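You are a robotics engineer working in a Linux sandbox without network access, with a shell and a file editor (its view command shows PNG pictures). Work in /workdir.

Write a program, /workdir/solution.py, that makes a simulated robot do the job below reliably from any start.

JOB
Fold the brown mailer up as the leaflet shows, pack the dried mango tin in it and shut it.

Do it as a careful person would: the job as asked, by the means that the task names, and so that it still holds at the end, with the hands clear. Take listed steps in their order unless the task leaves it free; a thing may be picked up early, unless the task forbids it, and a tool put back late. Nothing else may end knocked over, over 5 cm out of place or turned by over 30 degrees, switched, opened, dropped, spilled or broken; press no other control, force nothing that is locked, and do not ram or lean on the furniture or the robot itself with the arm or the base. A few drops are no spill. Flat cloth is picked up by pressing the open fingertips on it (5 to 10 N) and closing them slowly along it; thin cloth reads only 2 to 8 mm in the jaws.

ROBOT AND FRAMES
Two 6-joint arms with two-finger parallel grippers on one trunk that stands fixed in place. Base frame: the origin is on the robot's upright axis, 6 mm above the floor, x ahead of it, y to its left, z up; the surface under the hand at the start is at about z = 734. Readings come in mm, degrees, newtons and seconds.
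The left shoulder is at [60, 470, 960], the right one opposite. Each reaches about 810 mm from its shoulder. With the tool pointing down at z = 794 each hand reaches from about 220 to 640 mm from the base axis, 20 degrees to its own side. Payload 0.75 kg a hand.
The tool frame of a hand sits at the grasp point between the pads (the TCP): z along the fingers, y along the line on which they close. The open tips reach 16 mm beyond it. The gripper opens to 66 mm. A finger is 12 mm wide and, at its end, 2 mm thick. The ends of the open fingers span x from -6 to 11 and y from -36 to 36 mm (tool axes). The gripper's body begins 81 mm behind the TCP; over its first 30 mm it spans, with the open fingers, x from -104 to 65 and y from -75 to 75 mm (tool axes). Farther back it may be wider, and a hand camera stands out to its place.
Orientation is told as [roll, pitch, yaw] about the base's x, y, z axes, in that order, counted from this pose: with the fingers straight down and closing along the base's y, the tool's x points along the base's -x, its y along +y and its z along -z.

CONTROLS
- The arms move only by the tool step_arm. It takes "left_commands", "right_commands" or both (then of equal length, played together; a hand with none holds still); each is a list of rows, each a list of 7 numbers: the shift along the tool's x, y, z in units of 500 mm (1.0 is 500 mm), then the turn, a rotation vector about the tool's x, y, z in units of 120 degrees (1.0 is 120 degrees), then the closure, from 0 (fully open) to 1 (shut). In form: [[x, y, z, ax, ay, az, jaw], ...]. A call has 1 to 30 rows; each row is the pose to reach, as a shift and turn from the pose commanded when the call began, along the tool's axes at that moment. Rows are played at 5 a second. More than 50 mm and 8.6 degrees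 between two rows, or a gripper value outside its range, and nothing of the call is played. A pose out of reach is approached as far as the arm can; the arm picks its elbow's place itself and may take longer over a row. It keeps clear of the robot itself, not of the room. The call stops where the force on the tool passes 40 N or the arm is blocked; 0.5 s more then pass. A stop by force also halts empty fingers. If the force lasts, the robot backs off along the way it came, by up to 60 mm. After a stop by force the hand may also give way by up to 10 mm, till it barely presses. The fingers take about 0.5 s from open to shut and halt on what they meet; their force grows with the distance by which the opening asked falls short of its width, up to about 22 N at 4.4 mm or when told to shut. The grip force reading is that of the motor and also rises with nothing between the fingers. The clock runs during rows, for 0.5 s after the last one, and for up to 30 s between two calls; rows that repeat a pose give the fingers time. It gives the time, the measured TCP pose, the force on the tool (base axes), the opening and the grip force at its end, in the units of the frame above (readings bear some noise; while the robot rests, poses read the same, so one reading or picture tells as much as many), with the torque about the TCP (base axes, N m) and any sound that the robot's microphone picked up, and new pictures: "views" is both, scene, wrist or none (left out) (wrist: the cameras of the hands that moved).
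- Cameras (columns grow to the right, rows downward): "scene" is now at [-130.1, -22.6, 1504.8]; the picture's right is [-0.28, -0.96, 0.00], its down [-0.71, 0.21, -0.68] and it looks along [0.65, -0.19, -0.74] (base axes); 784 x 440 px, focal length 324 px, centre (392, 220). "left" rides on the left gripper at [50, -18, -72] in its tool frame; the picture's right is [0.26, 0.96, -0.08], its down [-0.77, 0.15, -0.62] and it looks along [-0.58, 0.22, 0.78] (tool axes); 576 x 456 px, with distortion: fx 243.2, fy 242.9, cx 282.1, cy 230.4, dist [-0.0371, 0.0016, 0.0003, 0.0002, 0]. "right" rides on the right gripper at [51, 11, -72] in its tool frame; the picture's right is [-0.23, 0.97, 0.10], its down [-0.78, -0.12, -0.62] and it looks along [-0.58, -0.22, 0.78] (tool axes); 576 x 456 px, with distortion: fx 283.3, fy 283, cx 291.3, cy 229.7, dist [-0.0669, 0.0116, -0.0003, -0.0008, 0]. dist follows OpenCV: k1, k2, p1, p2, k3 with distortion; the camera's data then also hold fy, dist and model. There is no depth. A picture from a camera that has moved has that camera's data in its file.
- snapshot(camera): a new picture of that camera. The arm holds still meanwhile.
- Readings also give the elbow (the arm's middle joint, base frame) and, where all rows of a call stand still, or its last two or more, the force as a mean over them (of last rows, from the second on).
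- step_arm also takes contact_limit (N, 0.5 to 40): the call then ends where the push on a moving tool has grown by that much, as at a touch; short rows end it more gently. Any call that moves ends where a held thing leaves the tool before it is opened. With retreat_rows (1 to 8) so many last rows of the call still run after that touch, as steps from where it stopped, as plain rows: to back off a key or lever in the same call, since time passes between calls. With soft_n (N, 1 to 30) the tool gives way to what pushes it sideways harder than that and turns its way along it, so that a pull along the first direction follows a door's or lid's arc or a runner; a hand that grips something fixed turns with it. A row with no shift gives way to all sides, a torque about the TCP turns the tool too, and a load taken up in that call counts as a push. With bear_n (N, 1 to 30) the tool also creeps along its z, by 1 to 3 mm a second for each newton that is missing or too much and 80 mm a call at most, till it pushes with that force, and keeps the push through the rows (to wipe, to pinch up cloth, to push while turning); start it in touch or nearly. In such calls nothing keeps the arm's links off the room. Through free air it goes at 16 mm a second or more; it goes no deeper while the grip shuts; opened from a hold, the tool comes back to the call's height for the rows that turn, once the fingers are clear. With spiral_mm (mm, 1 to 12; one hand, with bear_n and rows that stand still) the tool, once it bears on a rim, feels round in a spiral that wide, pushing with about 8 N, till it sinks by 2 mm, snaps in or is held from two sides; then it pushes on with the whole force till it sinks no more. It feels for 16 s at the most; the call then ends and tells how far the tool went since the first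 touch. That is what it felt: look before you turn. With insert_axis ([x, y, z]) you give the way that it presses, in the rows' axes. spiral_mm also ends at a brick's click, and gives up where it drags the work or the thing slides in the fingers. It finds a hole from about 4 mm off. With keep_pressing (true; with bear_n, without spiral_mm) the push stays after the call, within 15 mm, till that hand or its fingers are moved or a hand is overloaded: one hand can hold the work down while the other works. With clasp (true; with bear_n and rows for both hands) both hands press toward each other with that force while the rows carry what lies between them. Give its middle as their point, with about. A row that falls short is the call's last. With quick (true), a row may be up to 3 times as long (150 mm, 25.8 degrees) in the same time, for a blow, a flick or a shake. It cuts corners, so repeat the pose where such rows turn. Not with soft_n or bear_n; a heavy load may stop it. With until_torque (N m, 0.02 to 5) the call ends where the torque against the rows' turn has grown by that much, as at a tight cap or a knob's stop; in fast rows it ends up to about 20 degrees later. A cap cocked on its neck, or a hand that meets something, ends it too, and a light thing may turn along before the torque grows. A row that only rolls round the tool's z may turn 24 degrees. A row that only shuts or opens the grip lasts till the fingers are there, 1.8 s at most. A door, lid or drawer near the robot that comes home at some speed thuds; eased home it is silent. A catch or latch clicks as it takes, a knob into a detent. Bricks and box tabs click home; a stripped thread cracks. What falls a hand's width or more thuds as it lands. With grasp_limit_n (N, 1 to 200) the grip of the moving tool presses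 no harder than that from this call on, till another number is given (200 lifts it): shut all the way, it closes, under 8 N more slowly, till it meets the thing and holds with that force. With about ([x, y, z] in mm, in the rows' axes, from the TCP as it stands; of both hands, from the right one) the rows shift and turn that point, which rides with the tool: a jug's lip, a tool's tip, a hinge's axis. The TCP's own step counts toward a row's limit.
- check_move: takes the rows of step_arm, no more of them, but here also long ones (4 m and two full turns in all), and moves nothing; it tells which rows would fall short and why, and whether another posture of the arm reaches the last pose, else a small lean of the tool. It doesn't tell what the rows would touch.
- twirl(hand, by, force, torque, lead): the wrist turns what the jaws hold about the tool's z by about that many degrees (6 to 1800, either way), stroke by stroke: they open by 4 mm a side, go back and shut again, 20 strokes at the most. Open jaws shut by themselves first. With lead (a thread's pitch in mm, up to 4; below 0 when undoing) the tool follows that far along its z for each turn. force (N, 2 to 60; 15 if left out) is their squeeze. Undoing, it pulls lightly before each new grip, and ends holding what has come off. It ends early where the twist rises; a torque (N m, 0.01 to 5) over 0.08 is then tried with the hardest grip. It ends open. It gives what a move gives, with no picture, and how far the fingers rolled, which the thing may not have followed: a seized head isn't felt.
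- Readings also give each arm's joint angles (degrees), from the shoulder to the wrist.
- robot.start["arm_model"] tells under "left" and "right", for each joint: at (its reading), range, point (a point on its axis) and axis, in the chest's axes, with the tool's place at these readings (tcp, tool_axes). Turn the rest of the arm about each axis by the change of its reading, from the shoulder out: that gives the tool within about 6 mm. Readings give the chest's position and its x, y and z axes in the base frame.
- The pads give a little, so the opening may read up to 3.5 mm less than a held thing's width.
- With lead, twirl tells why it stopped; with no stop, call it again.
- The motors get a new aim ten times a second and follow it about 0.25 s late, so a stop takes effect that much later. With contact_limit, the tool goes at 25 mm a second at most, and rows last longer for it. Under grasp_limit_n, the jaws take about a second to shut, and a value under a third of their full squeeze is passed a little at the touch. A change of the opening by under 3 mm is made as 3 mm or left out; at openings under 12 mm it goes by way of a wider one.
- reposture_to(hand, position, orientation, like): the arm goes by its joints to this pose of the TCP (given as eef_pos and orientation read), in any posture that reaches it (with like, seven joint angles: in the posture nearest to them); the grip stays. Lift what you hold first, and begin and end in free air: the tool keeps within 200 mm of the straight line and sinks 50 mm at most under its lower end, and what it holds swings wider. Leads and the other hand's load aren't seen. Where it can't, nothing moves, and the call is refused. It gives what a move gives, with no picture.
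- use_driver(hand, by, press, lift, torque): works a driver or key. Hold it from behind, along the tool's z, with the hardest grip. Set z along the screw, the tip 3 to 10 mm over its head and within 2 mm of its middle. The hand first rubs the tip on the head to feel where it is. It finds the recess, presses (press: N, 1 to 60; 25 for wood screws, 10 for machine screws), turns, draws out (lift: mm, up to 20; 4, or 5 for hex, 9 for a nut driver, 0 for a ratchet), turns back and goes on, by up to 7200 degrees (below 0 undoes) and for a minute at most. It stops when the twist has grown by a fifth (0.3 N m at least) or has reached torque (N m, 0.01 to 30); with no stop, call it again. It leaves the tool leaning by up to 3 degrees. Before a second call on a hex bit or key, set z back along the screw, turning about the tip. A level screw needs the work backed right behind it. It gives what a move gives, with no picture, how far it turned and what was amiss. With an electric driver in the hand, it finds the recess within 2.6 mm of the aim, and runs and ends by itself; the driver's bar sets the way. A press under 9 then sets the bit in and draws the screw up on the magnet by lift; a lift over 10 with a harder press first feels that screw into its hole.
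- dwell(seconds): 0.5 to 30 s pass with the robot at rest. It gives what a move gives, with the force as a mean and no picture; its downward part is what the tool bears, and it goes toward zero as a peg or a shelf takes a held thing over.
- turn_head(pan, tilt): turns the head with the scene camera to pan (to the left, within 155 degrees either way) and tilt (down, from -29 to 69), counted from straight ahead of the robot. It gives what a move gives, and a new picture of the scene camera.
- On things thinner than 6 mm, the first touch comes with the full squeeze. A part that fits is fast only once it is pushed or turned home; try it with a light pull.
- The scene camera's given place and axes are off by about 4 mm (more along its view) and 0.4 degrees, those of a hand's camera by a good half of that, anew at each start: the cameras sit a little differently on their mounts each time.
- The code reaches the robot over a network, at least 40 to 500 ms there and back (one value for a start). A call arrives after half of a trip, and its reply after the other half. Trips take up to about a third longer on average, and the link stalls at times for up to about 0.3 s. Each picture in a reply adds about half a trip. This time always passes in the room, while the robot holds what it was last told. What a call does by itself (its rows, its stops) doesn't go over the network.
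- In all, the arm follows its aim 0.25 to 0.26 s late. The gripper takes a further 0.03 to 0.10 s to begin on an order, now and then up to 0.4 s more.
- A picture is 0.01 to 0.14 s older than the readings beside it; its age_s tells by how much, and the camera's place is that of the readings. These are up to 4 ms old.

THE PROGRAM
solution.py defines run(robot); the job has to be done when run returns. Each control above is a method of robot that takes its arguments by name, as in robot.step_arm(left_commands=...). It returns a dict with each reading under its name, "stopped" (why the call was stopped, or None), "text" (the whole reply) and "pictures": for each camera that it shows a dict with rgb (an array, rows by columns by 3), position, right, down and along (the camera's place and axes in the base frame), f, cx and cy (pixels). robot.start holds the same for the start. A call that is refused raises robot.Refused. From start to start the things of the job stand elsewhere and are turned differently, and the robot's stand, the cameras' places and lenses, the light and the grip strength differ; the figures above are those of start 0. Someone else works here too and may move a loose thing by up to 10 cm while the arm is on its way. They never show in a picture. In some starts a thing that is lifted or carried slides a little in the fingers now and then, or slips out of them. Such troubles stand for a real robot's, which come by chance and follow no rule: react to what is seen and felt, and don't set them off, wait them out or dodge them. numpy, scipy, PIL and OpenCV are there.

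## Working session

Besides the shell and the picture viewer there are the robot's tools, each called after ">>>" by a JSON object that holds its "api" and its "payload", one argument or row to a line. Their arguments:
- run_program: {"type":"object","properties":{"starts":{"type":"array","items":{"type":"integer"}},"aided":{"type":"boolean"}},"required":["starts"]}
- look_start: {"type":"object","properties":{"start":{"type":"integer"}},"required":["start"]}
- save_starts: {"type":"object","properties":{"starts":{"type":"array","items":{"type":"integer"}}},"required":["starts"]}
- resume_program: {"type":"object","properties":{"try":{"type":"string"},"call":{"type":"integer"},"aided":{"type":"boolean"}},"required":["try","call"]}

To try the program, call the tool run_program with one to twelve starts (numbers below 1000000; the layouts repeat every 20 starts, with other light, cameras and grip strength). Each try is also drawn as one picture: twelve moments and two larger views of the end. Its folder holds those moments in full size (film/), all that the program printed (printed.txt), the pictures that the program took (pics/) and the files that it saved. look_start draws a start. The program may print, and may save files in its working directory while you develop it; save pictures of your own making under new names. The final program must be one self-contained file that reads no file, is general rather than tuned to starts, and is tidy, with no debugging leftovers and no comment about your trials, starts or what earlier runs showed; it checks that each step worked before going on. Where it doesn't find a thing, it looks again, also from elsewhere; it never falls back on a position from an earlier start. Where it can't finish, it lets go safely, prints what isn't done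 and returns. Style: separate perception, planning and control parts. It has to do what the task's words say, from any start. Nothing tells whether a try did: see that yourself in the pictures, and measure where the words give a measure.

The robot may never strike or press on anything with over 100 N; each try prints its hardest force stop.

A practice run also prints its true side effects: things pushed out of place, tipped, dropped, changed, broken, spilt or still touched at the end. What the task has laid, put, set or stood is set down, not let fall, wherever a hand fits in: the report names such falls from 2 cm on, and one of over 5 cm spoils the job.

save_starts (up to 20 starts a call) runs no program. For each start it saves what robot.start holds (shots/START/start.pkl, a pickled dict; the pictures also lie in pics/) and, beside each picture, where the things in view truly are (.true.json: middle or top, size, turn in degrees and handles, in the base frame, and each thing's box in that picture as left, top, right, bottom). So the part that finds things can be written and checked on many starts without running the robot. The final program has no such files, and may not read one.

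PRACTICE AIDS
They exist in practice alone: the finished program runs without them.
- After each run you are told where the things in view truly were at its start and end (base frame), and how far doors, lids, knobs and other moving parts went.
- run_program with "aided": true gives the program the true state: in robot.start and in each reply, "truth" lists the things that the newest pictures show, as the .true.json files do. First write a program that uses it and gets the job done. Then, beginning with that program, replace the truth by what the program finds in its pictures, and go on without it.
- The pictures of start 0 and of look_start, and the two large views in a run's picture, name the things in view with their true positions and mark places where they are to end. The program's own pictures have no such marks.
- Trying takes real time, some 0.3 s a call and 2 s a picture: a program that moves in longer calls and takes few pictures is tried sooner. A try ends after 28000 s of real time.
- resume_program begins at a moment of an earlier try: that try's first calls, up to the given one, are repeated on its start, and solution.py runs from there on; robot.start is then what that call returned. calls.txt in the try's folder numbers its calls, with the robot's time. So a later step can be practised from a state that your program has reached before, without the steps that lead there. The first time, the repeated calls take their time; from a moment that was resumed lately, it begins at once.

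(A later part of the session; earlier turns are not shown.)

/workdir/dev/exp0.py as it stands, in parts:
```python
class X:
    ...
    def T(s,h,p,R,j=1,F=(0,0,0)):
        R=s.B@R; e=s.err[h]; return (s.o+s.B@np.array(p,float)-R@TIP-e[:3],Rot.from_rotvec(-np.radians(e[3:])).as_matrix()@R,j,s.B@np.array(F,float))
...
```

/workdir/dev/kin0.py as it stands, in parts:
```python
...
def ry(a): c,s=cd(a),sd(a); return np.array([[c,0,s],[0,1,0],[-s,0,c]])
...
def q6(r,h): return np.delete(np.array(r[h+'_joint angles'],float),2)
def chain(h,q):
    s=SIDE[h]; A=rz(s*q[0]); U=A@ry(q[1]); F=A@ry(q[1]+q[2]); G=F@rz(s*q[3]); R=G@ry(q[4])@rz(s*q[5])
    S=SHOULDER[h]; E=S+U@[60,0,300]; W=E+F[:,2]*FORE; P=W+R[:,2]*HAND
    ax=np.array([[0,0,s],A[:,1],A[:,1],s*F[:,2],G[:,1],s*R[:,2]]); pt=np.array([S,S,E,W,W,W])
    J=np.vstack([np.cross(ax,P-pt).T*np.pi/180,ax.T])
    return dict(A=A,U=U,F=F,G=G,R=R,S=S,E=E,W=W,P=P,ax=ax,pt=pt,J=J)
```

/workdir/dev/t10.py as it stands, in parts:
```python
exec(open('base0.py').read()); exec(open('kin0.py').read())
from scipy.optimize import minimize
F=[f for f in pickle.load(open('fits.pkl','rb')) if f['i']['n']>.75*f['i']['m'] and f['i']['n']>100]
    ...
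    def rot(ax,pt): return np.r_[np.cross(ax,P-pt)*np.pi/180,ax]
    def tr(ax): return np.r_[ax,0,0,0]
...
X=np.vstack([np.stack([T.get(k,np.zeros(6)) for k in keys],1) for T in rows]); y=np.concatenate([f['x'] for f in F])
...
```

```bash
cd /workdir/dev; python3 t3.py >/dev/null; python3 - <<'E'
s=open('t10.py').read()
s=s.replace("        T['wt',","""        for n,pt in(('A','S'),('U','E'),('F','W'),('G','W')):
            T['lt'+n,s,h,k]=tr(c[n][:,k]); T['lr'+n,s,h,k]=rot(c[n][:,k],c[pt])
        H=c['G']@ry(q[4]); T['ltH',s,h,k]=tr(H[:,k]); T['lrH',s,h,k]=rot(H[:,k],c['W'])
        for m in range(3): T['lin',s,h,k,m]=tr(e)*(P-f['o'])[m]/100
        T['wt',""")
s+="""
for f,l in zip(F,loo): print(f['s'],f['h'][0],q6(f['r'],f['h']).round(),f['x'].round(1),l.round(1),f['i']['n']) if f['s']==22 else 0
"""
open('t10.py','w').write(s.replace("from scipy.optimize","np.set_printoptions(linewidth=200)\nfrom scipy.optimize"))
E
python3 t10.py
```

```text
93
199.49339534327189 {'Gflex4': 0.53, 'baser': 0.29, 'baset': 3.43, 'boxr': 0.27, 'camr': 0.24, 'camt': 2.39, 'dir3': 0.07, 'flex2': 0.04, 'gain': 0.04, 'len': 1.94, 'lin': 1.2, 'ltU': 2.17, 'off3': 1.54, 'off4': 1.5, 'off5': 2.36, 'wr': 0.25, 'wt': 0.99}
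Gflex4 [-0.49]
dir3 [-0.    0.02  0.08  0.03  0.02  0.07]
off3 [ 1.8  -0.92  1.98 -1.34  0.1  -2.05]
off4 [-2.44  0.55  0.62 -1.67 -1.8  -0.8 ]
off5 [-4.76 -1.09 -2.53  1.45  0.73  0.09]
loo [1.41 1.84 1.39 0.46 0.36 0.26] [0.78 1.16 0.8  0.27 0.23 0.18]
22 l [59. 36. 70.  1. 77. 51.] [ 1.5  8.2  1.5 -0.8  2.2 -1.8] [-0.2  1.8  1.7 -0.8 -0.2  0. ] 190
22 l [ 28.  42.  68.  10.  85. -44.] [ 2.7 -3.1  7.4 -0.3  1.8 -1.8] [ 1.5 -4.   2.8  1.7  0.5  0. ] 154
22 l [  31.   26.   94.    3.   73. -126.] [ 1.2 -2.7  3.3 -1.2  1.5 -1.8] [ 0.5 -1.9 -0.1  0.2 -0.  -0.3] 205
22 l [ 47.  29.  89. -26.  54. -38.] [ 1.3  9.4 -3.5 -0.2  1.6 -1.6] [ 0.   5.3 -2.9 -0.9 -0.1 -0.6] 167
22 l [ 48.  28. 101.   4.  47. -62.] [ 1.1  7.6  1.3 -0.5  1.  -0.8] [-0.7  1.9  0.1 -0.3 -0.3  0.4] 115
22 l [ 30.  16. 115.   4.  53. -99.] [ 0.4 -0.2  2.9 -1.   1.  -1.2] [-0.5  0.3  0.  -0.2 -0.2 -0. ] 226
22 l [ 35.  26.  93. -15.  65. -87.] [-0.6 -0.7  2.  -0.1  2.1 -1.5] [-0.6 -0.5  0.9  0.3  0.2 -0.2] 322
22 l [ 43.  -6. 137. -11.  24. -78.] [ 1.9  2.3  0.4  1.   0.7 -0.7] [-0.8 -1.   2.1  0.4  0.   0.2] 247
22 l [  24.   16.  125.   21.   31. -115.] [ 1.7  1.8  3.2 -0.5  0.3 -1. ] [-0.2  1.1  0.2 -0.2 -0.1 -0. ] 267
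22 l [ 56.  51.  55. -14.  76. -83.] [ 1.4  8.8 -0.2 -0.7  2.3 -1.6] [-0.1  0.7  0.  -1.   0.1  0.1] 157
22 l [ 59.  12. 106. -20.  72. -20.] [-0.2  1.8 -1.7  0.8  2.4 -1. ] [-0.3 -2.2 -0.6  0.3 -0.2  0.1] 256
22 l [ 61.  19. 106. -33.  56.  -1.] [ 1.9  6.4 -4.8  1.3  1.5 -0.7] [ 0.6 -1.  -3.2  0.  -0.5  0. ] 186
22 l [ 50.  47.  61.  -2.  84. -96.] [ 0.4  6.4  3.  -1.   1.9 -1.4] [-0.9  0.9  1.1 -0.4 -0.4  0.4] 136
22 l [ 49.  32.  82.  -2.  76. -90.] [ 1.3  5.1  0.6 -0.9  2.3 -1.4] [ 0.7  1.6 -0.9 -0.4  0.2  0.2] 133
22 l [ 41.  25.  91.  -9.  75. -94.] [-0.8 -1.2  1.5 -0.3  2.1 -1.7] [-0.9 -2.   0.2  0.3 -0.1 -0.4] 211
22 l [ 52.   4. 128. -31.  53. -28.] [ 0.5  4.3 -0.4  0.9  2.4 -0.4] [1.3 2.7 0.  0.1 0.4 0.2] 216
22 r [58. 49. 56. -1. 62. 81.] [-2.4 11.4  0.8  0.6 -1.7 -1.2] [-0.   1.   1.  -0.1  0.4 -0.2] 139
22 r [73. 54. 53. -9. 55. 83.] [-3.8  9.4 -1.3  1.5 -1.5 -0.8] [ 0.5  1.5 -1.2  0.2 -0.  -0.1] 187
22 r [51. 55. 32. 13. 91. 40.] [-2.1 12.9 -0.3 -1.  -2.1 -2.1] [-0.   3.4  1.4 -1.1 -0.1 -0.3] 189
22 r [67. 59. 35. 11. 52. 83.] [-4.   3.8 -1.1  1.6 -1.4 -1.4] [-1.7 -2.6 -0.5  0.7 -0.1  0.3] 251
22 r [49. 44. 80. 43. 24. 57.] [-2.   5.8 -2.9 -0.2 -2.4 -1.7] [ 0.2  0.2 -3.1  0.1 -1.  -0.3] 102
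22 r [52. 56. 30. 11. 85. 71.] [-1.9 10.9 -2.2 -0.5 -2.2 -2.1] [ 0.1  0.7 -1.6 -0.6 -0.2 -0.3] 183
22 r [57. 41. 85. 57. 27. 25.] [-0.2  2.6 -3.9 -0.2 -1.5 -1.5] [ 2.2 -0.8 -1.2  0.4 -0.3  0. ] 177
22 r [53. 43. 64. 21. 70. 42.] [-1.4  6.8 -1.9  0.3 -2.  -1.2] [-0.6 -2.7  0.2  0.5  0.   0.4] 166
22 r [59. 57. 43. -2. 78. 40.] [-2.6  9.9  0.3  0.7 -1.9 -1.4] [-0.3  0.4  1.6  0.   0.3 -0.3] 166
22 r [ 66.  35.  81. -29.  52. -22.] [-5.2 10.6  0.7  1.4 -1.   0.3] [ 0.6 -1.   0.   0.   0.1  0.1] 273
22 r [65. 42. 59. -7. 75. 46.] [-3.9 12.5  1.8  0.7 -1.7 -1.2] [-0.5  1.2  2.9 -0.3  0.4 -0.3] 192
22 r [ 43.  48.  56.  17.  73. -39.] [-1.1  6.8 -0.5 -0.6 -1.7 -1.4] [ 0.  -0.9  1.2 -0.3  0.1  0.1] 214
22 r [ 58.  63.  34. -14.  57. -58.] [-4.5  2.4  1.1  1.6 -1.4 -0.4] [-0.9 -5.1  1.   0.6  0.1  0.1] 192
22 r [ 56.  63.  26.  -5.  88. -37.] [-1.3  8.7 -0.6  0.5 -1.8 -1. ] [ 0.8  1.4 -0.2 -0.1  0.2  0.2] 195
22 r [ 57.  52.  44. -16.  80. -28.] [-3.1 10.8  0.   0.6 -2.2 -0.6] [ 0.2  1.4 -0.6 -0.3 -0.2  0.1] 215
22 r [  47.   51.   53.   12.   64. -126.] [ 0.7  7.1 -1.6 -0.2 -1.3 -1.1] [-0.8  0.8 -0.5  0.1  0.3  0.2] 233/workdir/dev/camu.py:14: RuntimeWarning: overflow encountered in cast
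  uv=proj(p,np.array(o)+X[...,None]*np.array(ex)+Y[...,None]*np.array(ey)).astype('f4')
```

```bash
cd /workdir/dev; python3 - <<'E'
s=open('t10.py').read()
s=s[:s.index('def nll')]+"""
Ks={g:X[:,gi==i]@X[:,gi==i].T for i,g in enumerate(groups) if g in 'Gflex4 baser baset boxr boxt camr camt len off0 off1 off2 off3 off4 off5 wr wt white0 white3 white4 Gback4 Gback3'.split()}
same=np.array([[a['s']==b['s'] and a['h']==b['h'] for a in F] for b in F]); Q=np.array([q6(f['r'],f['h']) for f in F]); C=[chain(f['h'],q) for f,q in zip(F,Q)]
Pp=np.array([c['P'] for c in C]); JJ=np.vstack([c['J'] for c in C]); RR=np.array([c['R'].ravel() for c in C]); Wp=np.array([c['W'] for c in C])
def rbf(Z,l): return same*np.exp(-.5*((Z[:,None]-Z)**2).sum(2)/l**2)
def fit(E):
    D={**Ks,**E}; M=np.array(list(D.values()))
    def nll(ls):
        v=np.exp(2*ls); K=np.tensordot(v,M,1)+N; Ki=np.linalg.inv(K); a=Ki@y
        return .5*y@a+.5*np.linalg.slogdet(K)[1],v*np.tensordot(M,Ki-np.outer(a,a),2)
    r=minimize(nll,np.log(np.full(len(D),.7)),jac=True,method='L-BFGS-B',bounds=[(-4,3)]*len(D))
    print(round(r.fun,1),{g:round(float(np.exp(v)),2) for g,v in zip(D,r.x) if v>-3})
Tt=np.diag([1,1,1,0,0,0.]); Tr=np.eye(6)-Tt
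fit({})
fit({f'P{n}{l}':np.kron(rbf(Pp,l),T) for l in(50,100,200) for n,T in(('t',Tt),('r',Tr))})
fit({f'W{n}{l}':np.kron(rbf(Wp,l),T) for l in(50,100,200) for n,T in(('t',Tt),('r',Tr))})
fit({f'Q{n}{l}':np.kron(rbf(Q[:,:5],l),T) for l in(15,30,60) for n,T in(('t',Tt),('r',Tr))})
fit({f'J{j}_{l}':np.kron(rbf(Q[:,[j]],l),np.ones((6,6)))*np.outer(JJ[:,j],JJ[:,j]) for l in(7,20) for j in range(6)})
"""
open('t11.py','w').write(s)
E
python3 t11.py
```

```text
93
235.7 {'Gflex4': 0.31, 'baser': 0.29, 'baset': 6.6, 'boxr': 0.45, 'camr': 0.24, 'camt': 2.92, 'len': 5.64, 'off1': 0.67, 'off2': 0.66, 'off3': 1.44, 'off4': 1.47, 'off5': 2.57, 'wr': 0.26, 'wt': 1.17}
154.8 {'Gflex4': 0.43, 'baset': 2.98, 'boxr': 0.36, 'camr': 0.24, 'camt': 2.38, 'len': 2.44, 'off0': 0.35, 'off2': 0.08, 'off3': 1.46, 'off4': 1.49, 'off5': 2.38, 'wr': 0.15, 'wt': 0.56, 'Pt50': 0.83, 'Pr100': 0.28, 'Pt200': 2.75}
194.7 {'Gflex4': 0.55, 'baser': 0.19, 'baset': 4.67, 'boxr': 0.33, 'camr': 0.24, 'camt': 2.95, 'len': 3.52, 'off0': 0.21, 'off2': 0.2, 'off3': 1.47, 'off4': 1.42, 'off5': 2.41, 'wr': 0.18, 'wt': 0.85, 'Wt50': 0.39, 'Wr100': 0.16, 'Wt200': 2.29, 'Wr200': 0.23}
220.1 {'Gflex4': 0.52, 'baser': 0.24, 'baset': 5.27, 'boxr': 0.32, 'camr': 0.26, 'camt': 2.52, 'len': 4.99, 'off2': 0.17, 'off3': 1.47, 'off4': 1.5, 'off5': 2.38, 'wr': 0.16, 'wt': 0.88, 'Qt15': 0.47, 'Qr15': 0.16, 'Qr30': 0.12, 'Qt60': 2.16, 'Qr60': 0.14}
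229.6 {'Gflex4': 0.35, 'baser': 0.33, 'baset': 5.22, 'boxr': 0.4, 'camr': 0.24, 'camt': 2.97, 'len': 4.87, 'off1': 0.5, 'off2': 0.55, 'off3': 1.47, 'off4': 1.49, 'off5': 2.57, 'wr': 0.26, 'wt': 1.1, 'J0_7': 0.07, 'J0_20': 0.19, 'J4_20': 0.06}
```

```bash
cd /workdir; ls; ls dev runs; cat dev/base0.py dev/kin0.py dev/ctl0.py
```

```text
dev
pics
runs
shots
solution.py
start0
dev:
base0.py
camu.py
ctl0.py
exp0.py
fits.pkl
kin0.py
last.sh
mk.sh
model0.py
mont.py
outline.py
st.py
t1.py
t10.py
t11.py
t2.py
t3.py
t4.py
t5.py
t6.py
t7.py
t8.py
t9.py

runs:
002_start1
003_start0
004_start2
005_start2
006_start5
007_start19
007_start22
007_start4
008_start5
009_start5
010_start5
011_start5
012_start5
013_start5
014_start0
015_start5
016_start5
017_start5
018_start5
019_start5
020_start5
021_start5
022_start5
023_start5
024_start5
import numpy as np, cv2, json, pickle, time
from scipy.spatial.transform import Rotation as Rot
R0=np.diag([-1.,1,-1])
def rpy2R(o): return Rot.from_euler('xyz',o,degrees=True).as_matrix()@R0
def R2rpy(R): return Rot.from_matrix(R@R0).as_euler('xyz',degrees=True)
class Bot:
    def __init__(s,robot):
        s.r=robot; s.last=robot.start
        s.cmd={h:s.pose(h) for h in('left','right')}
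        s.jaw={h:1-s.last[h+'_width']/66 for h in s.cmd}
        s.jaw={h:float(np.clip(v,0,1)) for h,v in s.jaw.items()}
    def pose(s,h): return np.array(s.last[h+'_eef_pos'],float),rpy2R(s.last[h+'_orientation'])
    def go(s,step=40,astep=8,hold=0,**kw):
        tg={h:kw.pop(h) for h in('left','right') if h in kw}
        n=1
        for h,(p,R,j) in tg.items():
            p0,Ra=s.cmd[h]
            n=max(n,int(np.ceil(np.linalg.norm(np.array(p)-p0)/step)),int(np.ceil(np.degrees(Rot.from_matrix(Ra.T@R).magnitude())/astep)))
        P={}
        for h,(p,R,j) in tg.items():
            p0,Ra=s.cmd[h]; rv=Rot.from_matrix(Ra.T@R).as_rotvec()
            P[h]=[(p0+(np.array(p)-p0)*k/n,Ra@Rot.from_rotvec(rv*k/n).as_matrix(),j) for k in range(1,n+1)]
            P[h]+=[P[h][-1]]*hold
        n+=hold
        for a in range(0,n,30):
            args={}
            for h in P:
                p0,Ra=s.cmd[h]
                args[h+'_commands']=[[*map(float,Ra.T@(p-p0)/500),*map(float,np.degrees(Rot.from_matrix(Ra.T@R).as_rotvec())/120),float(j)] for p,R,j in P[h][a:a+30]]
                s.cmd[h]=P[h][a:a+30][-1][:2]; s.jaw[h]=P[h][-1][2]
            k=dict(kw)
            if a+30<n: k.pop('views',None)
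            s.last=s.r.step_arm(**args,**k)
            if s.last['stopped']: print('STOP',s.last['stopped']); break
        return s.last
def angles(r):
    return ' '.join(f"{''.join(w[0] for w in t['name'].split()[2:])}={t['now']:.1f}" for t in r.get('truth',[]) if 'now' in t and abs(t['now'])>0.35)
def box(r):
    for t in r.get('truth',[]):
        if t['name']=='brown mailer': return t['centre'],t['yaw'],t['tilt']
def rep(tag,r,h):
    print(tag,r['time'],r[h+'_eef_pos'],r[h+'_orientation'],'F',r[h+'_wrist_force'],'w',r[h+'_width'],box(r),angles(r),*[l for l in r['text'].split('\n') if 'sound' in l or 'heard' in l])
def unit(v): v=np.array(v,float); return v/np.linalg.norm(v)
def frame(z,y):
    z=unit(z); y=unit(np.array(y)-z*np.dot(y,z)); return np.stack([np.cross(y,z),y,z],1)
TIP=np.array([2.,0,16])
def boxframe(r):
    c,yaw,_=box(r); return np.array(c)-[0,0,1.5],Rot.from_euler('z',yaw,degrees=True).as_matrix()
def sd(a): return np.sin(np.radians(a))
def cd(a): return np.cos(np.radians(a))
np.set_printoptions(suppress=True,precision=2)
SIDE={'left':-1,'right':1}
SHOULDER={'left':np.array([60.1,470,959.9]),'right':np.array([60.1,-470,959.9])}
UP=np.hypot(60,300); UPA=np.degrees(np.arctan2(60,300)); FORE=300.; HAND=199.7
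QLO=np.array([-175,-104,2,-175,-105,-175.]); QHI=np.array([175,70,178,175,126,175.])
def rz(a): c,s=cd(a),sd(a); return np.array([[c,-s,0],[s,c,0],[0,0,1]])
def ry(a): c,s=cd(a),sd(a); return np.array([[c,0,s],[0,1,0],[-s,0,c]])
def fk(h,q):
    s=SIDE[h]; A=rz(s*q[0]); F=A@ry(q[1]+q[2]); R=F@rz(s*q[3])@ry(q[4])@rz(s*q[5])
    return SHOULDER[h]+A@ry(q[1])@[60,0,300]+F[:,2]*FORE+R[:,2]*HAND,R
def ik(h,p,R):
    s=SIDE[h]; w=p-R[:,2]*HAND-SHOULDER[h]; d=np.linalg.norm(w)
    if d>UP+FORE-1: return None
    q1=np.degrees(np.arctan2(w[1],w[0])); t=np.degrees(np.arctan2(np.hypot(*w[:2]),w[2]))
    a=np.degrees(np.arccos((UP**2+d*d-FORE**2)/(2*UP*d))); b=np.degrees(np.arccos((FORE**2+d*d-UP**2)/(2*FORE*d)))
    W=(rz(q1)@ry(t+b)).T@R
    return np.array([s*q1,t-a-UPA,a+b+UPA,s*np.degrees(np.arctan2(W[1,2],W[0,2])),np.degrees(np.arccos(W[2,2])),s*np.degrees(np.arctan2(W[2,1],-W[2,0]))])
def q6(r,h): return np.delete(np.array(r[h+'_joint angles'],float),2)
def chain(h,q):
    s=SIDE[h]; A=rz(s*q[0]); U=A@ry(q[1]); F=A@ry(q[1]+q[2]); G=F@rz(s*q[3]); R=G@ry(q[4])@rz(s*q[5])
    S=SHOULDER[h]; E=S+U@[60,0,300]; W=E+F[:,2]*FORE; P=W+R[:,2]*HAND
    ax=np.array([[0,0,s],A[:,1],A[:,1],s*F[:,2],G[:,1],s*R[:,2]]); pt=np.array([S,S,E,W,W,W])
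    J=np.vstack([np.cross(ax,P-pt).T*np.pi/180,ax.T])
    return dict(A=A,U=U,F=F,G=G,R=R,S=S,E=E,W=W,P=P,ax=ax,pt=pt,J=J)
KP=np.radians([60,275,275,78,110,10.4])*1000
BIAS=np.array([0,-.38,.15,.15,-.2,0]); BAND=np.array([.08,.85,.33,.2,.2,.2])
class Ctl:
    def __init__(s,robot):
        s.r=robot; s.last=robot.start; s.log=[]
        s.cmd={h:s.pose(h) for h in SIDE}
        s.des={h:(*s.pose(h),float(np.clip(1-s.last[h+'_width']/66,0,1)),np.zeros(3)) for h in SIDE}
        s.q={h:q6(s.last,h) for h in SIDE}; s.dirn={h:np.zeros(6) for h in SIDE}
    def pose(s,h): return np.array(s.last[h+'_eef_pos'],float),rpy2R(s.last[h+'_orientation'])
    def solve(s,h,p,R):
        q=ik(h,p,R); a=q*[1,1,1,1,-1,1]-[0,0,0,180*np.sign(q[3]),0,180*np.sign(q[5])]
        return min((q,a),key=lambda v:abs(v-s.q[h]).sum())
    def go(s,step=40,astep=7,hold=0,**kw):
        tg={h:kw.pop(h) for h in SIDE if h in kw}
        tg={h:(v if isinstance(v,list) else [v]) for h,v in tg.items()}
        rows={h:[] for h in tg}
        for k in range(max(len(v) for v in tg.values())):
            n=1; w={h:v[min(k,len(v)-1)] for h,v in tg.items()}
            for h,t in w.items():
                d=s.des[h]; n=max(n,int(np.ceil(np.linalg.norm(t[0]-d[0])/step)),int(np.ceil(np.degrees(Rot.from_matrix(d[1].T@t[1]).magnitude())/astep)),int(np.ceil(np.linalg.norm(t[3]-d[3])/3)))
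            for h,t in w.items():
                d=s.des[h]; rv=Rot.from_matrix(d[1].T@t[1]).as_rotvec()
                for f in np.arange(1,n+1)/n:
                    q=s.solve(h,d[0]+(t[0]-d[0])*f,d[1]@Rot.from_rotvec(rv*f).as_matrix()); c=chain(h,q)
                    s.dirn[h]=np.clip(s.dirn[h]+(q-s.q[h])/.06,-1,1); s.q[h]=q
                    F=d[3]+(t[3]-d[3])*f
                    rows[h].append((*fk(h,q+BIAS+BAND*s.dirn[h]+np.cross(c['ax'],c['P']+c['R']@TIP-c['pt'])@F/KP),d[2]+(t[2]-d[2])*f))
                s.des[h]=t
        for h in rows: rows[h]+=[rows[h][-1]]*hold; n=len(rows[h])
        for a in range(0,n,30):
            args={}
            for h in rows:
                p0,Ra=s.cmd[h]; part=rows[h][a:a+30]
                args[h+'_commands']=[[*map(float,Ra.T@(p-p0)/500),*map(float,np.degrees(Rot.from_matrix(Ra.T@R).as_rotvec())/120),float(np.clip(j,0,1))] for p,R,j in part]
                s.cmd[h]=part[-1][:2]
            k=dict(kw)
            if a+30<n: k.pop('views',None)
            s.last=s.r.step_arm(**args,**k)
            if s.last['stopped']: print('STOP',s.last['stopped']); break
        for h in rows: s.log.append(dict(h=h,des=s.des[h],cmd=s.cmd[h],q=s.q[h],dirn=s.dirn[h],r={k:v for k,v in s.last.items() if k!='pictures'}))
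        return s.last
```

```bash
cd /workdir; cat dev/camu.py dev/model0.py dev/outline.py dev/exp0.py dev/mk.sh dev/st.py dev/last.sh dev/mont.py
```

```text
import json,numpy as np,cv2
def load(f):
    p=json.load(open(f[:-4]+'.json')); p={k:(np.array(v) if isinstance(v,list) else v) for k,v in p.items()}
    p['rgb']=cv2.imread(f)[...,::-1].copy(); return p
def proj(p,P):
    Q=P-p['position']; a=Q@p['along']; x=Q@p['right']/a; y=Q@p['down']/a
    if 'dist' in p:
        k1,k2,p1,p2,k3=p['dist']; r=x*x+y*y; g=1+k1*r+k2*r*r+k3*r**3
        x,y=x*g+2*p1*x*y+p2*(r+2*x*x),y*g+p1*(r+2*y*y)+2*p2*x*y
    return np.stack([x*p['f']+p['cx'],y*p.get('fy',p['f'])+p['cy']],-1)
def plane(p,o,ex,ey,xr,yr,s,grid=10):
    xs=np.arange(*xr,1/s); ys=np.arange(*yr,1/s)
    X,Y=np.meshgrid(xs,ys)
    uv=proj(p,np.array(o)+X[...,None]*np.array(ex)+Y[...,None]*np.array(ey)).astype('f4')
    im=cv2.remap(p['rgb'][...,::-1].copy(),uv[...,0],uv[...,1],cv2.INTER_CUBIC)
    if grid:
        ov=im.copy()
        for x in range(int(np.ceil(xr[0]/grid))*grid,xr[1],grid):
            cv2.line(ov,(int((x-xr[0])*s),0),(int((x-xr[0])*s),im.shape[0]),(0,255,255),1)
        for y in range(int(np.ceil(yr[0]/grid))*grid,yr[1],grid):
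            cv2.line(ov,(0,int((y-yr[0])*s)),(im.shape[1],int((y-yr[0])*s)),(0,255,255),1)
        im=cv2.addWeighted(im,.75,ov,.25,0)
        for x in range(int(np.ceil(xr[0]/grid/2))*grid*2,xr[1],grid*2): cv2.putText(im,str(x),(int((x-xr[0])*s),12),0,.4,(0,0,255))
        for y in range(int(np.ceil(yr[0]/grid/2))*grid*2,yr[1],grid*2): cv2.putText(im,str(y),(0,int((y-yr[0])*s)),0,.4,(0,0,255))
    return im
def mirror(P): return [(-u,v) for u,v in P[::-1]]
def flip(P): return [(u,-v) for u,v in P[::-1]]
def rect(u0,u1,v0,v1): return [(u0,v0),(u1,v0),(u1,v1),(u0,v1)]
EAR=[(87.4,59),(133,58),(137,62),(137,93),(110,106),(87.4,108)]
WING=[(79.5,111.5),(92,118),(103,128),(113,142),(120,157),(120,195),(79.5,214)]
TUCK=[(77,219),(77,250),(73,260),(62,265)]
INNER=rect(150.7,203,-53,53)
NOTCH=[(0,-99.5),(7,-102.5),(10,-109.5)]
SLOT=(81.8,85.8,18,42)
if __import__('os').path.exists('outline.py'): exec(open('outline.py').read())
PANELS={'base':(None,None,None,rect(-90.7,90.7,-56.5,56.5)),
 'front':('base',(0,-56.5),(0,-1),NOTCH+[(87.4,-109.5),(87.4,-56.5),(-87.4,-56.5),(-87.4,-109.5)]+mirror(NOTCH)[:-1]),
 'back':('base',(0,56.5),(0,1),rect(-87.4,87.4,56.5,109.5)),
 'lid':('back',(0,109.5),(0,1),rect(-79.5,79.5,109.5,219)),
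 'tuck':('lid',(0,219),(0,1),TUCK+mirror(TUCK))}
for s,n in((1,'R'),(-1,'L')):
    m=(lambda P:P) if s>0 else mirror
    PANELS['fear'+n]=('front',(s*87.4,0),(s,0),m(flip(EAR)))
    PANELS['bear'+n]=('back',(s*87.4,0),(s,0),m(EAR))
    PANELS['wing'+n]=('lid',(s*79.5,0),(s,0),m(WING))
    PANELS['outer'+n]=('base',(s*90.7,0),(s,0),m([(90.7,-57.8),(141.5,-57.8),(141.5,-54),(143.8,-54),(143.8,54),(141.5,54),(141.5,57.8),(90.7,57.8)]))
    PANELS['top'+n]=('outer'+n,(s*143.8,0),(s,0),m(rect(143.8,150.7,-53.9,53.9)))
    PANELS['inner'+n]=('top'+n,(s*150.7,0),(s,0),m(INNER))
def label_map():
    M=np.zeros((4*420,4*440),np.uint8)
    for k,(n,(_,_,_,P)) in enumerate(PANELS.items()):
        cv2.fillPoly(M,[np.round((np.array(P)+[220,130])*4).astype(np.int32)],k+1)
    return M
LAB=label_map()
def label(P):
    i=np.clip(np.round((P[...,1]+130)*4),0,LAB.shape[0]-1).astype(int); j=np.clip(np.round((P[...,0]+220)*4),0,LAB.shape[1]-1).astype(int)
    return LAB[i,j]
def rim():
    out=[]
    for k,(n,(_,_,_,P)) in enumerate(PANELS.items()):
        P=np.array(P,float)
        for a,b in zip(P,np.roll(P,-1,0)):
            L=np.linalg.norm(b-a); t=(b-a)/L; nn=np.array([t[1],-t[0]]); m=max(1,int(L/3))
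            for f in (np.arange(m)+.5)/m:
                p=a+(b-a)*f
                if not label(p+nn*1) and not label(p+nn*5): out.append([*p,*nn,k])
    return np.array(out)
RIM=rim()
def moved(pic,x,about):
    R=Rot.from_rotvec(np.radians(x[3:6])).as_matrix(); p=dict(pic)
    p['position']=about+R@(pic['position']-about)+x[:3]
    for k in('right','down','along'): p[k]=R@pic[k]
    return p
def samp(im,uv): 
    uv=np.clip(uv,-1e4,1e4).astype('f4'); return cv2.remap(im,uv[...,0],uv[...,1],cv2.INTER_LINEAR,borderMode=cv2.BORDER_REPLICATE)
def fitflat(pic,o,B,about,dbg=None):
    rgb=pic['rgb'].astype('f4'); H,W=rgb.shape[:2]
    sm=cv2.GaussianBlur(rgb,(0,0),1.0)
    G=np.array([(u,v,3) for u in range(-70,71,7) for v in range(-80,230,7)],float)@B.T+o
    G=G[(G-pic['position'])@pic['along']>30]
    uv=proj(pic,G); ok=(uv[:,0]>0)&(uv[:,0]<W)&(uv[:,1]>0)&(uv[:,1]<H)
    c=samp(sm,uv[ok][None])[0]; c=c[c[:,0]>.6*np.percentile(c[:,0],90)]; card=np.median(c,0)
    tb=sm[...,1]-card[1]/card[0]*sm[...,0]
    dark=cv2.morphologyEx((sm[...,1]<.45*card[1]).astype('u1'),cv2.MORPH_OPEN,np.ones((9,9))); dark=cv2.dilate(dark,np.ones((11,11))).astype('f4')
    N=np.c_[RIM[:,2:4],0*RIM[:,0]]@B.T; P=np.c_[RIM[:,:2],0*RIM[:,0]]@B.T+o
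    P[:,2]+=3*(((pic['position']-P)*N).sum(1)<0)
    d=P-pic['position']; keep=d@pic['along']>.45*np.linalg.norm(d,axis=1); P=P[keep];N=N[keep]; T=np.cross([0,0,1.],N)
    def geo(x):
        p=moved(pic,x,about); uv=proj(p,P); t=proj(p,P+T)-uv; t/=np.linalg.norm(t,axis=1)[:,None]; n=np.c_[t[:,1],-t[:,0]]
        n*=np.sign(((proj(p,P+N)-uv)*n).sum(1))[:,None]; return uv,n
    # coarse
    g=cv2.GaussianBlur(tb,(0,0),2.5); gx=cv2.Sobel(g,-1,1,0)*(1-dark); gy=cv2.Sobel(g,-1,0,1)*(1-dark)
    gg=np.dstack([gx,gy]); gg[[0,-1]]=0; gg[:,[0,-1]]=0
    best=(-1,)
    sh=np.array([(a,b) for a in range(-44,45,4) for b in range(-44,45,4)])
    for roll in range(-6,7,2):
        rv=pic['along']*roll; x=np.r_[(pic['position']-about)-Rot.from_rotvec(np.radians(rv)).apply(pic['position']-about),rv]
        uv,n=geo(x); sc=(np.maximum((samp(gg,uv[None]+sh[:,None])*n).sum(2),0)).sum(1); k=sc.argmax()
        if sc[k]>best[0]: best=(sc[k],x,uv+sh[k])
    x=best[1]; sig=np.array([8,8,8,3,3,3.])
    def jac(x): 
        u0=proj(moved(pic,x,about),P); return np.stack([(proj(moved(pic,x+1e-3*e,about),P)-u0)/1e-3 for e in np.eye(6)],-1)
    uv=best[2]; ins=(uv[:,0]>3)&(uv[:,0]<W-4)&(uv[:,1]>3)&(uv[:,1]<H-4)
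    for _ in range(2):
        J=jac(x)[ins].reshape(-1,6)/30; r=(best[2]-geo(x)[0])[ins].ravel()/30
        x=x+np.linalg.solve(J.T@J+np.diag(sig**-2),J.T@r-x/sig**2)
    for rng in (20,14,10,6,4,3,3,3):
        uv,n=geo(x); s=np.arange(-rng-1,rng+1.01,.5); Q=uv[:,None]+s[None,:,None]*n[:,None]
        pr=samp(tb,Q); gr=(pr[:,4:]-pr[:,:-4])*(1-samp(dark,Q)[:,2:-2]); s=s[2:-2]
        k=np.clip(gr.argmax(1),1,len(s)-2); i=np.arange(len(k)); a,b,c=gr[i,k-1],gr[i,k],gr[i,k+1]
        r=s[k]+.5*np.clip(.5*(a-c)/np.minimum(a-2*b+c,-1e-6),-1,1); q=uv+r[:,None]*n
        ok=(q[:,0]>3)&(q[:,0]<W-4)&(q[:,1]>3)&(q[:,1]<H-4)&(b>.035*card[1])&(a>0)&(c>0)
        J=(jac(x)*n[...,None]).sum(1); dx=np.zeros(6)
        for _ in range(6):
            w=ok/(1+((r-J@dx)/max(.5,rng/6))**2)
            A=(J.T*w)@J+np.diag(sig**-2); dx=np.linalg.solve(A,(J.T*w)@r-x/sig**2)
        x=x+dx
    res=r-J@dx; good=ok&(abs(res)<1.2)
    p=moved(pic,x,about); mm=((proj(p,P+N)-proj(p,P))*n).sum(1)
    if dbg is not None:
        im=pic['rgb'][...,::-1].copy()
        for a,g_ in zip(geo(x)[0],good): cv2.circle(im,tuple(np.round(a).astype(int)),1,(255,0,0) if g_ else (0,0,255),-1)
        dbg.append(im)
    return x,dict(n=good.sum(),m=ok.sum(),rms=np.sqrt(np.mean(res[good]**2)),sd=np.sqrt(np.diag(np.linalg.inv(A))),A=A,idx=np.nonzero(keep)[0][ok],res=(res/mm)[ok])
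EAR=[(87.4,59.7),(133,59.7),(136.9,63.5),(136.9,92),(112,105.5),(87.4,107.5)]
WING=[(79.5,112.7),(88,115.5),(98,123),(106,132),(113,143),(120.3,158),(120.3,196),(79.5,211.5)]
TUCK=[(75.6,219),(74.4,245),(72.3,252.5),(68.2,258),(62.7,261.9),(54,265.2)]
INNER=[(150.7,-53.7),(200,-50.8),(200,-41),(203,-38.5),(203,-21),(200,-18.5),(200,18.5),(203,21),(203,38.5),(200,41),(200,50.8),(150.7,53.7)]
NOTCH=[(0,-98.5),(5.5,-100),(9.5,-104),(11,-109.5)]
class X:
    def __init__(s,robot): s.b=Ctl(robot); s.o,s.B=boxframe(robot.start); s.err={h:np.zeros(6) for h in SIDE}
    def T(s,h,p,R,j=1,F=(0,0,0)):
        R=s.B@R; e=s.err[h]; return (s.o+s.B@np.array(p,float)-R@TIP-e[:3],Rot.from_rotvec(-np.radians(e[3:])).as_matrix()@R,j,s.B@np.array(F,float))
    def tip(s,h):
        p,R=s.b.pose(h); e=s.err[h]; return (s.B.T@(p+e[:3]+Rot.from_rotvec(np.radians(e[3:])).as_matrix()@R@TIP-s.o)).round(1)
    def rp(s,t,h): print(t,s.b.last['time'],s.tip(h),s.b.last[h+'_wrist_force'],s.b.last[h+'_width'],box(s.b.last),angles(s.b.last),*[l for l in s.b.last['text'].split('\n') if 'sound' in l or 'heard' in l])
    def look(s,h):
        s.err[h],i=fitflat(s.b.last['pictures'][h],s.o,s.B,s.b.pose(h)[0]); print(h,s.err[h].round(1),i['n'],i['m'])
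    def P(s,h,p,R,pt,j=1,F=(0,0,0)):
        return s.T(h,np.array(p,float)-R@(np.array(pt,float)-TIP),R,j,F)
    def setjaw(s,h,j,**k):
        d=s.b.des[h]; s.b.des[h]=(d[0],d[1],j,d[3]); return s.b.go(**{h:s.b.des[h]},**k)
#!/bin/bash
cd /workdir/dev; (cat base0.py kin0.py ctl0.py; sed -n '/^def proj/,/return np.stack/p' camu.py; sed -e "/outline.py/{r outline.py" -e 'd}' model0.py; cat exp0.py -) > ../solution.py; python3 -c "exec(open('../solution.py').read())"
import pickle,sys,base64
log=pickle.load(open(sys.argv[1]+'/log.pkl','rb')); t=float(sys.argv[2]); S={}
for l in log:
    if l['r']['time']<=t+.01: S[l['h']]={k:l[k] for k in('des','cmd','q','dirn')}
print('STATE=pickle.loads(__import__("base64").b64decode(%r))'%base64.b64encode(pickle.dumps(S)))
print('''def restore(b):
    for h,v in STATE.items(): b.des[h],b.cmd[h],b.q[h],b.dirn[h]=v['des'],v['cmd'],v['q'],v['dirn']''')
#!/bin/bash
d=$(ls -d /workdir/runs/* | tail -${1:-1} | head -1); echo $d; grep -v '^ *$' $d/printed.txt | cut -c1-${2:-200}
#!/usr/bin/env python3
# usage: mont.py out cols scale files...   (wrist pictures are turned upright)
import sys,cv2,numpy as np,os
out,cols,sc=sys.argv[1],int(sys.argv[2]),float(sys.argv[3])
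ims=[]
for f in sys.argv[4:]:
    im=cv2.imread(f)
    if im is None: continue
    if im.shape[:2]==(456,576): im=im[::-1,::-1].copy()
    im=cv2.resize(im,None,fx=sc,fy=sc,interpolation=cv2.INTER_AREA if sc<1 else cv2.INTER_CUBIC)
    cv2.putText(im,os.path.basename(f)[:-4],(3,14),0,0.45,(0,0,255),1)
    ims.append(im)
H=max(i.shape[0] for i in ims);W=max(i.shape[1] for i in ims)
rows=(len(ims)+cols-1)//cols
M=np.zeros((rows*H,cols*W,3),np.uint8)
for k,i in enumerate(ims): M[k//cols*H:k//cols*H+i.shape[0],k%cols*W:k%cols*W+i.shape[1]]=i
cv2.imwrite(out,M)
```

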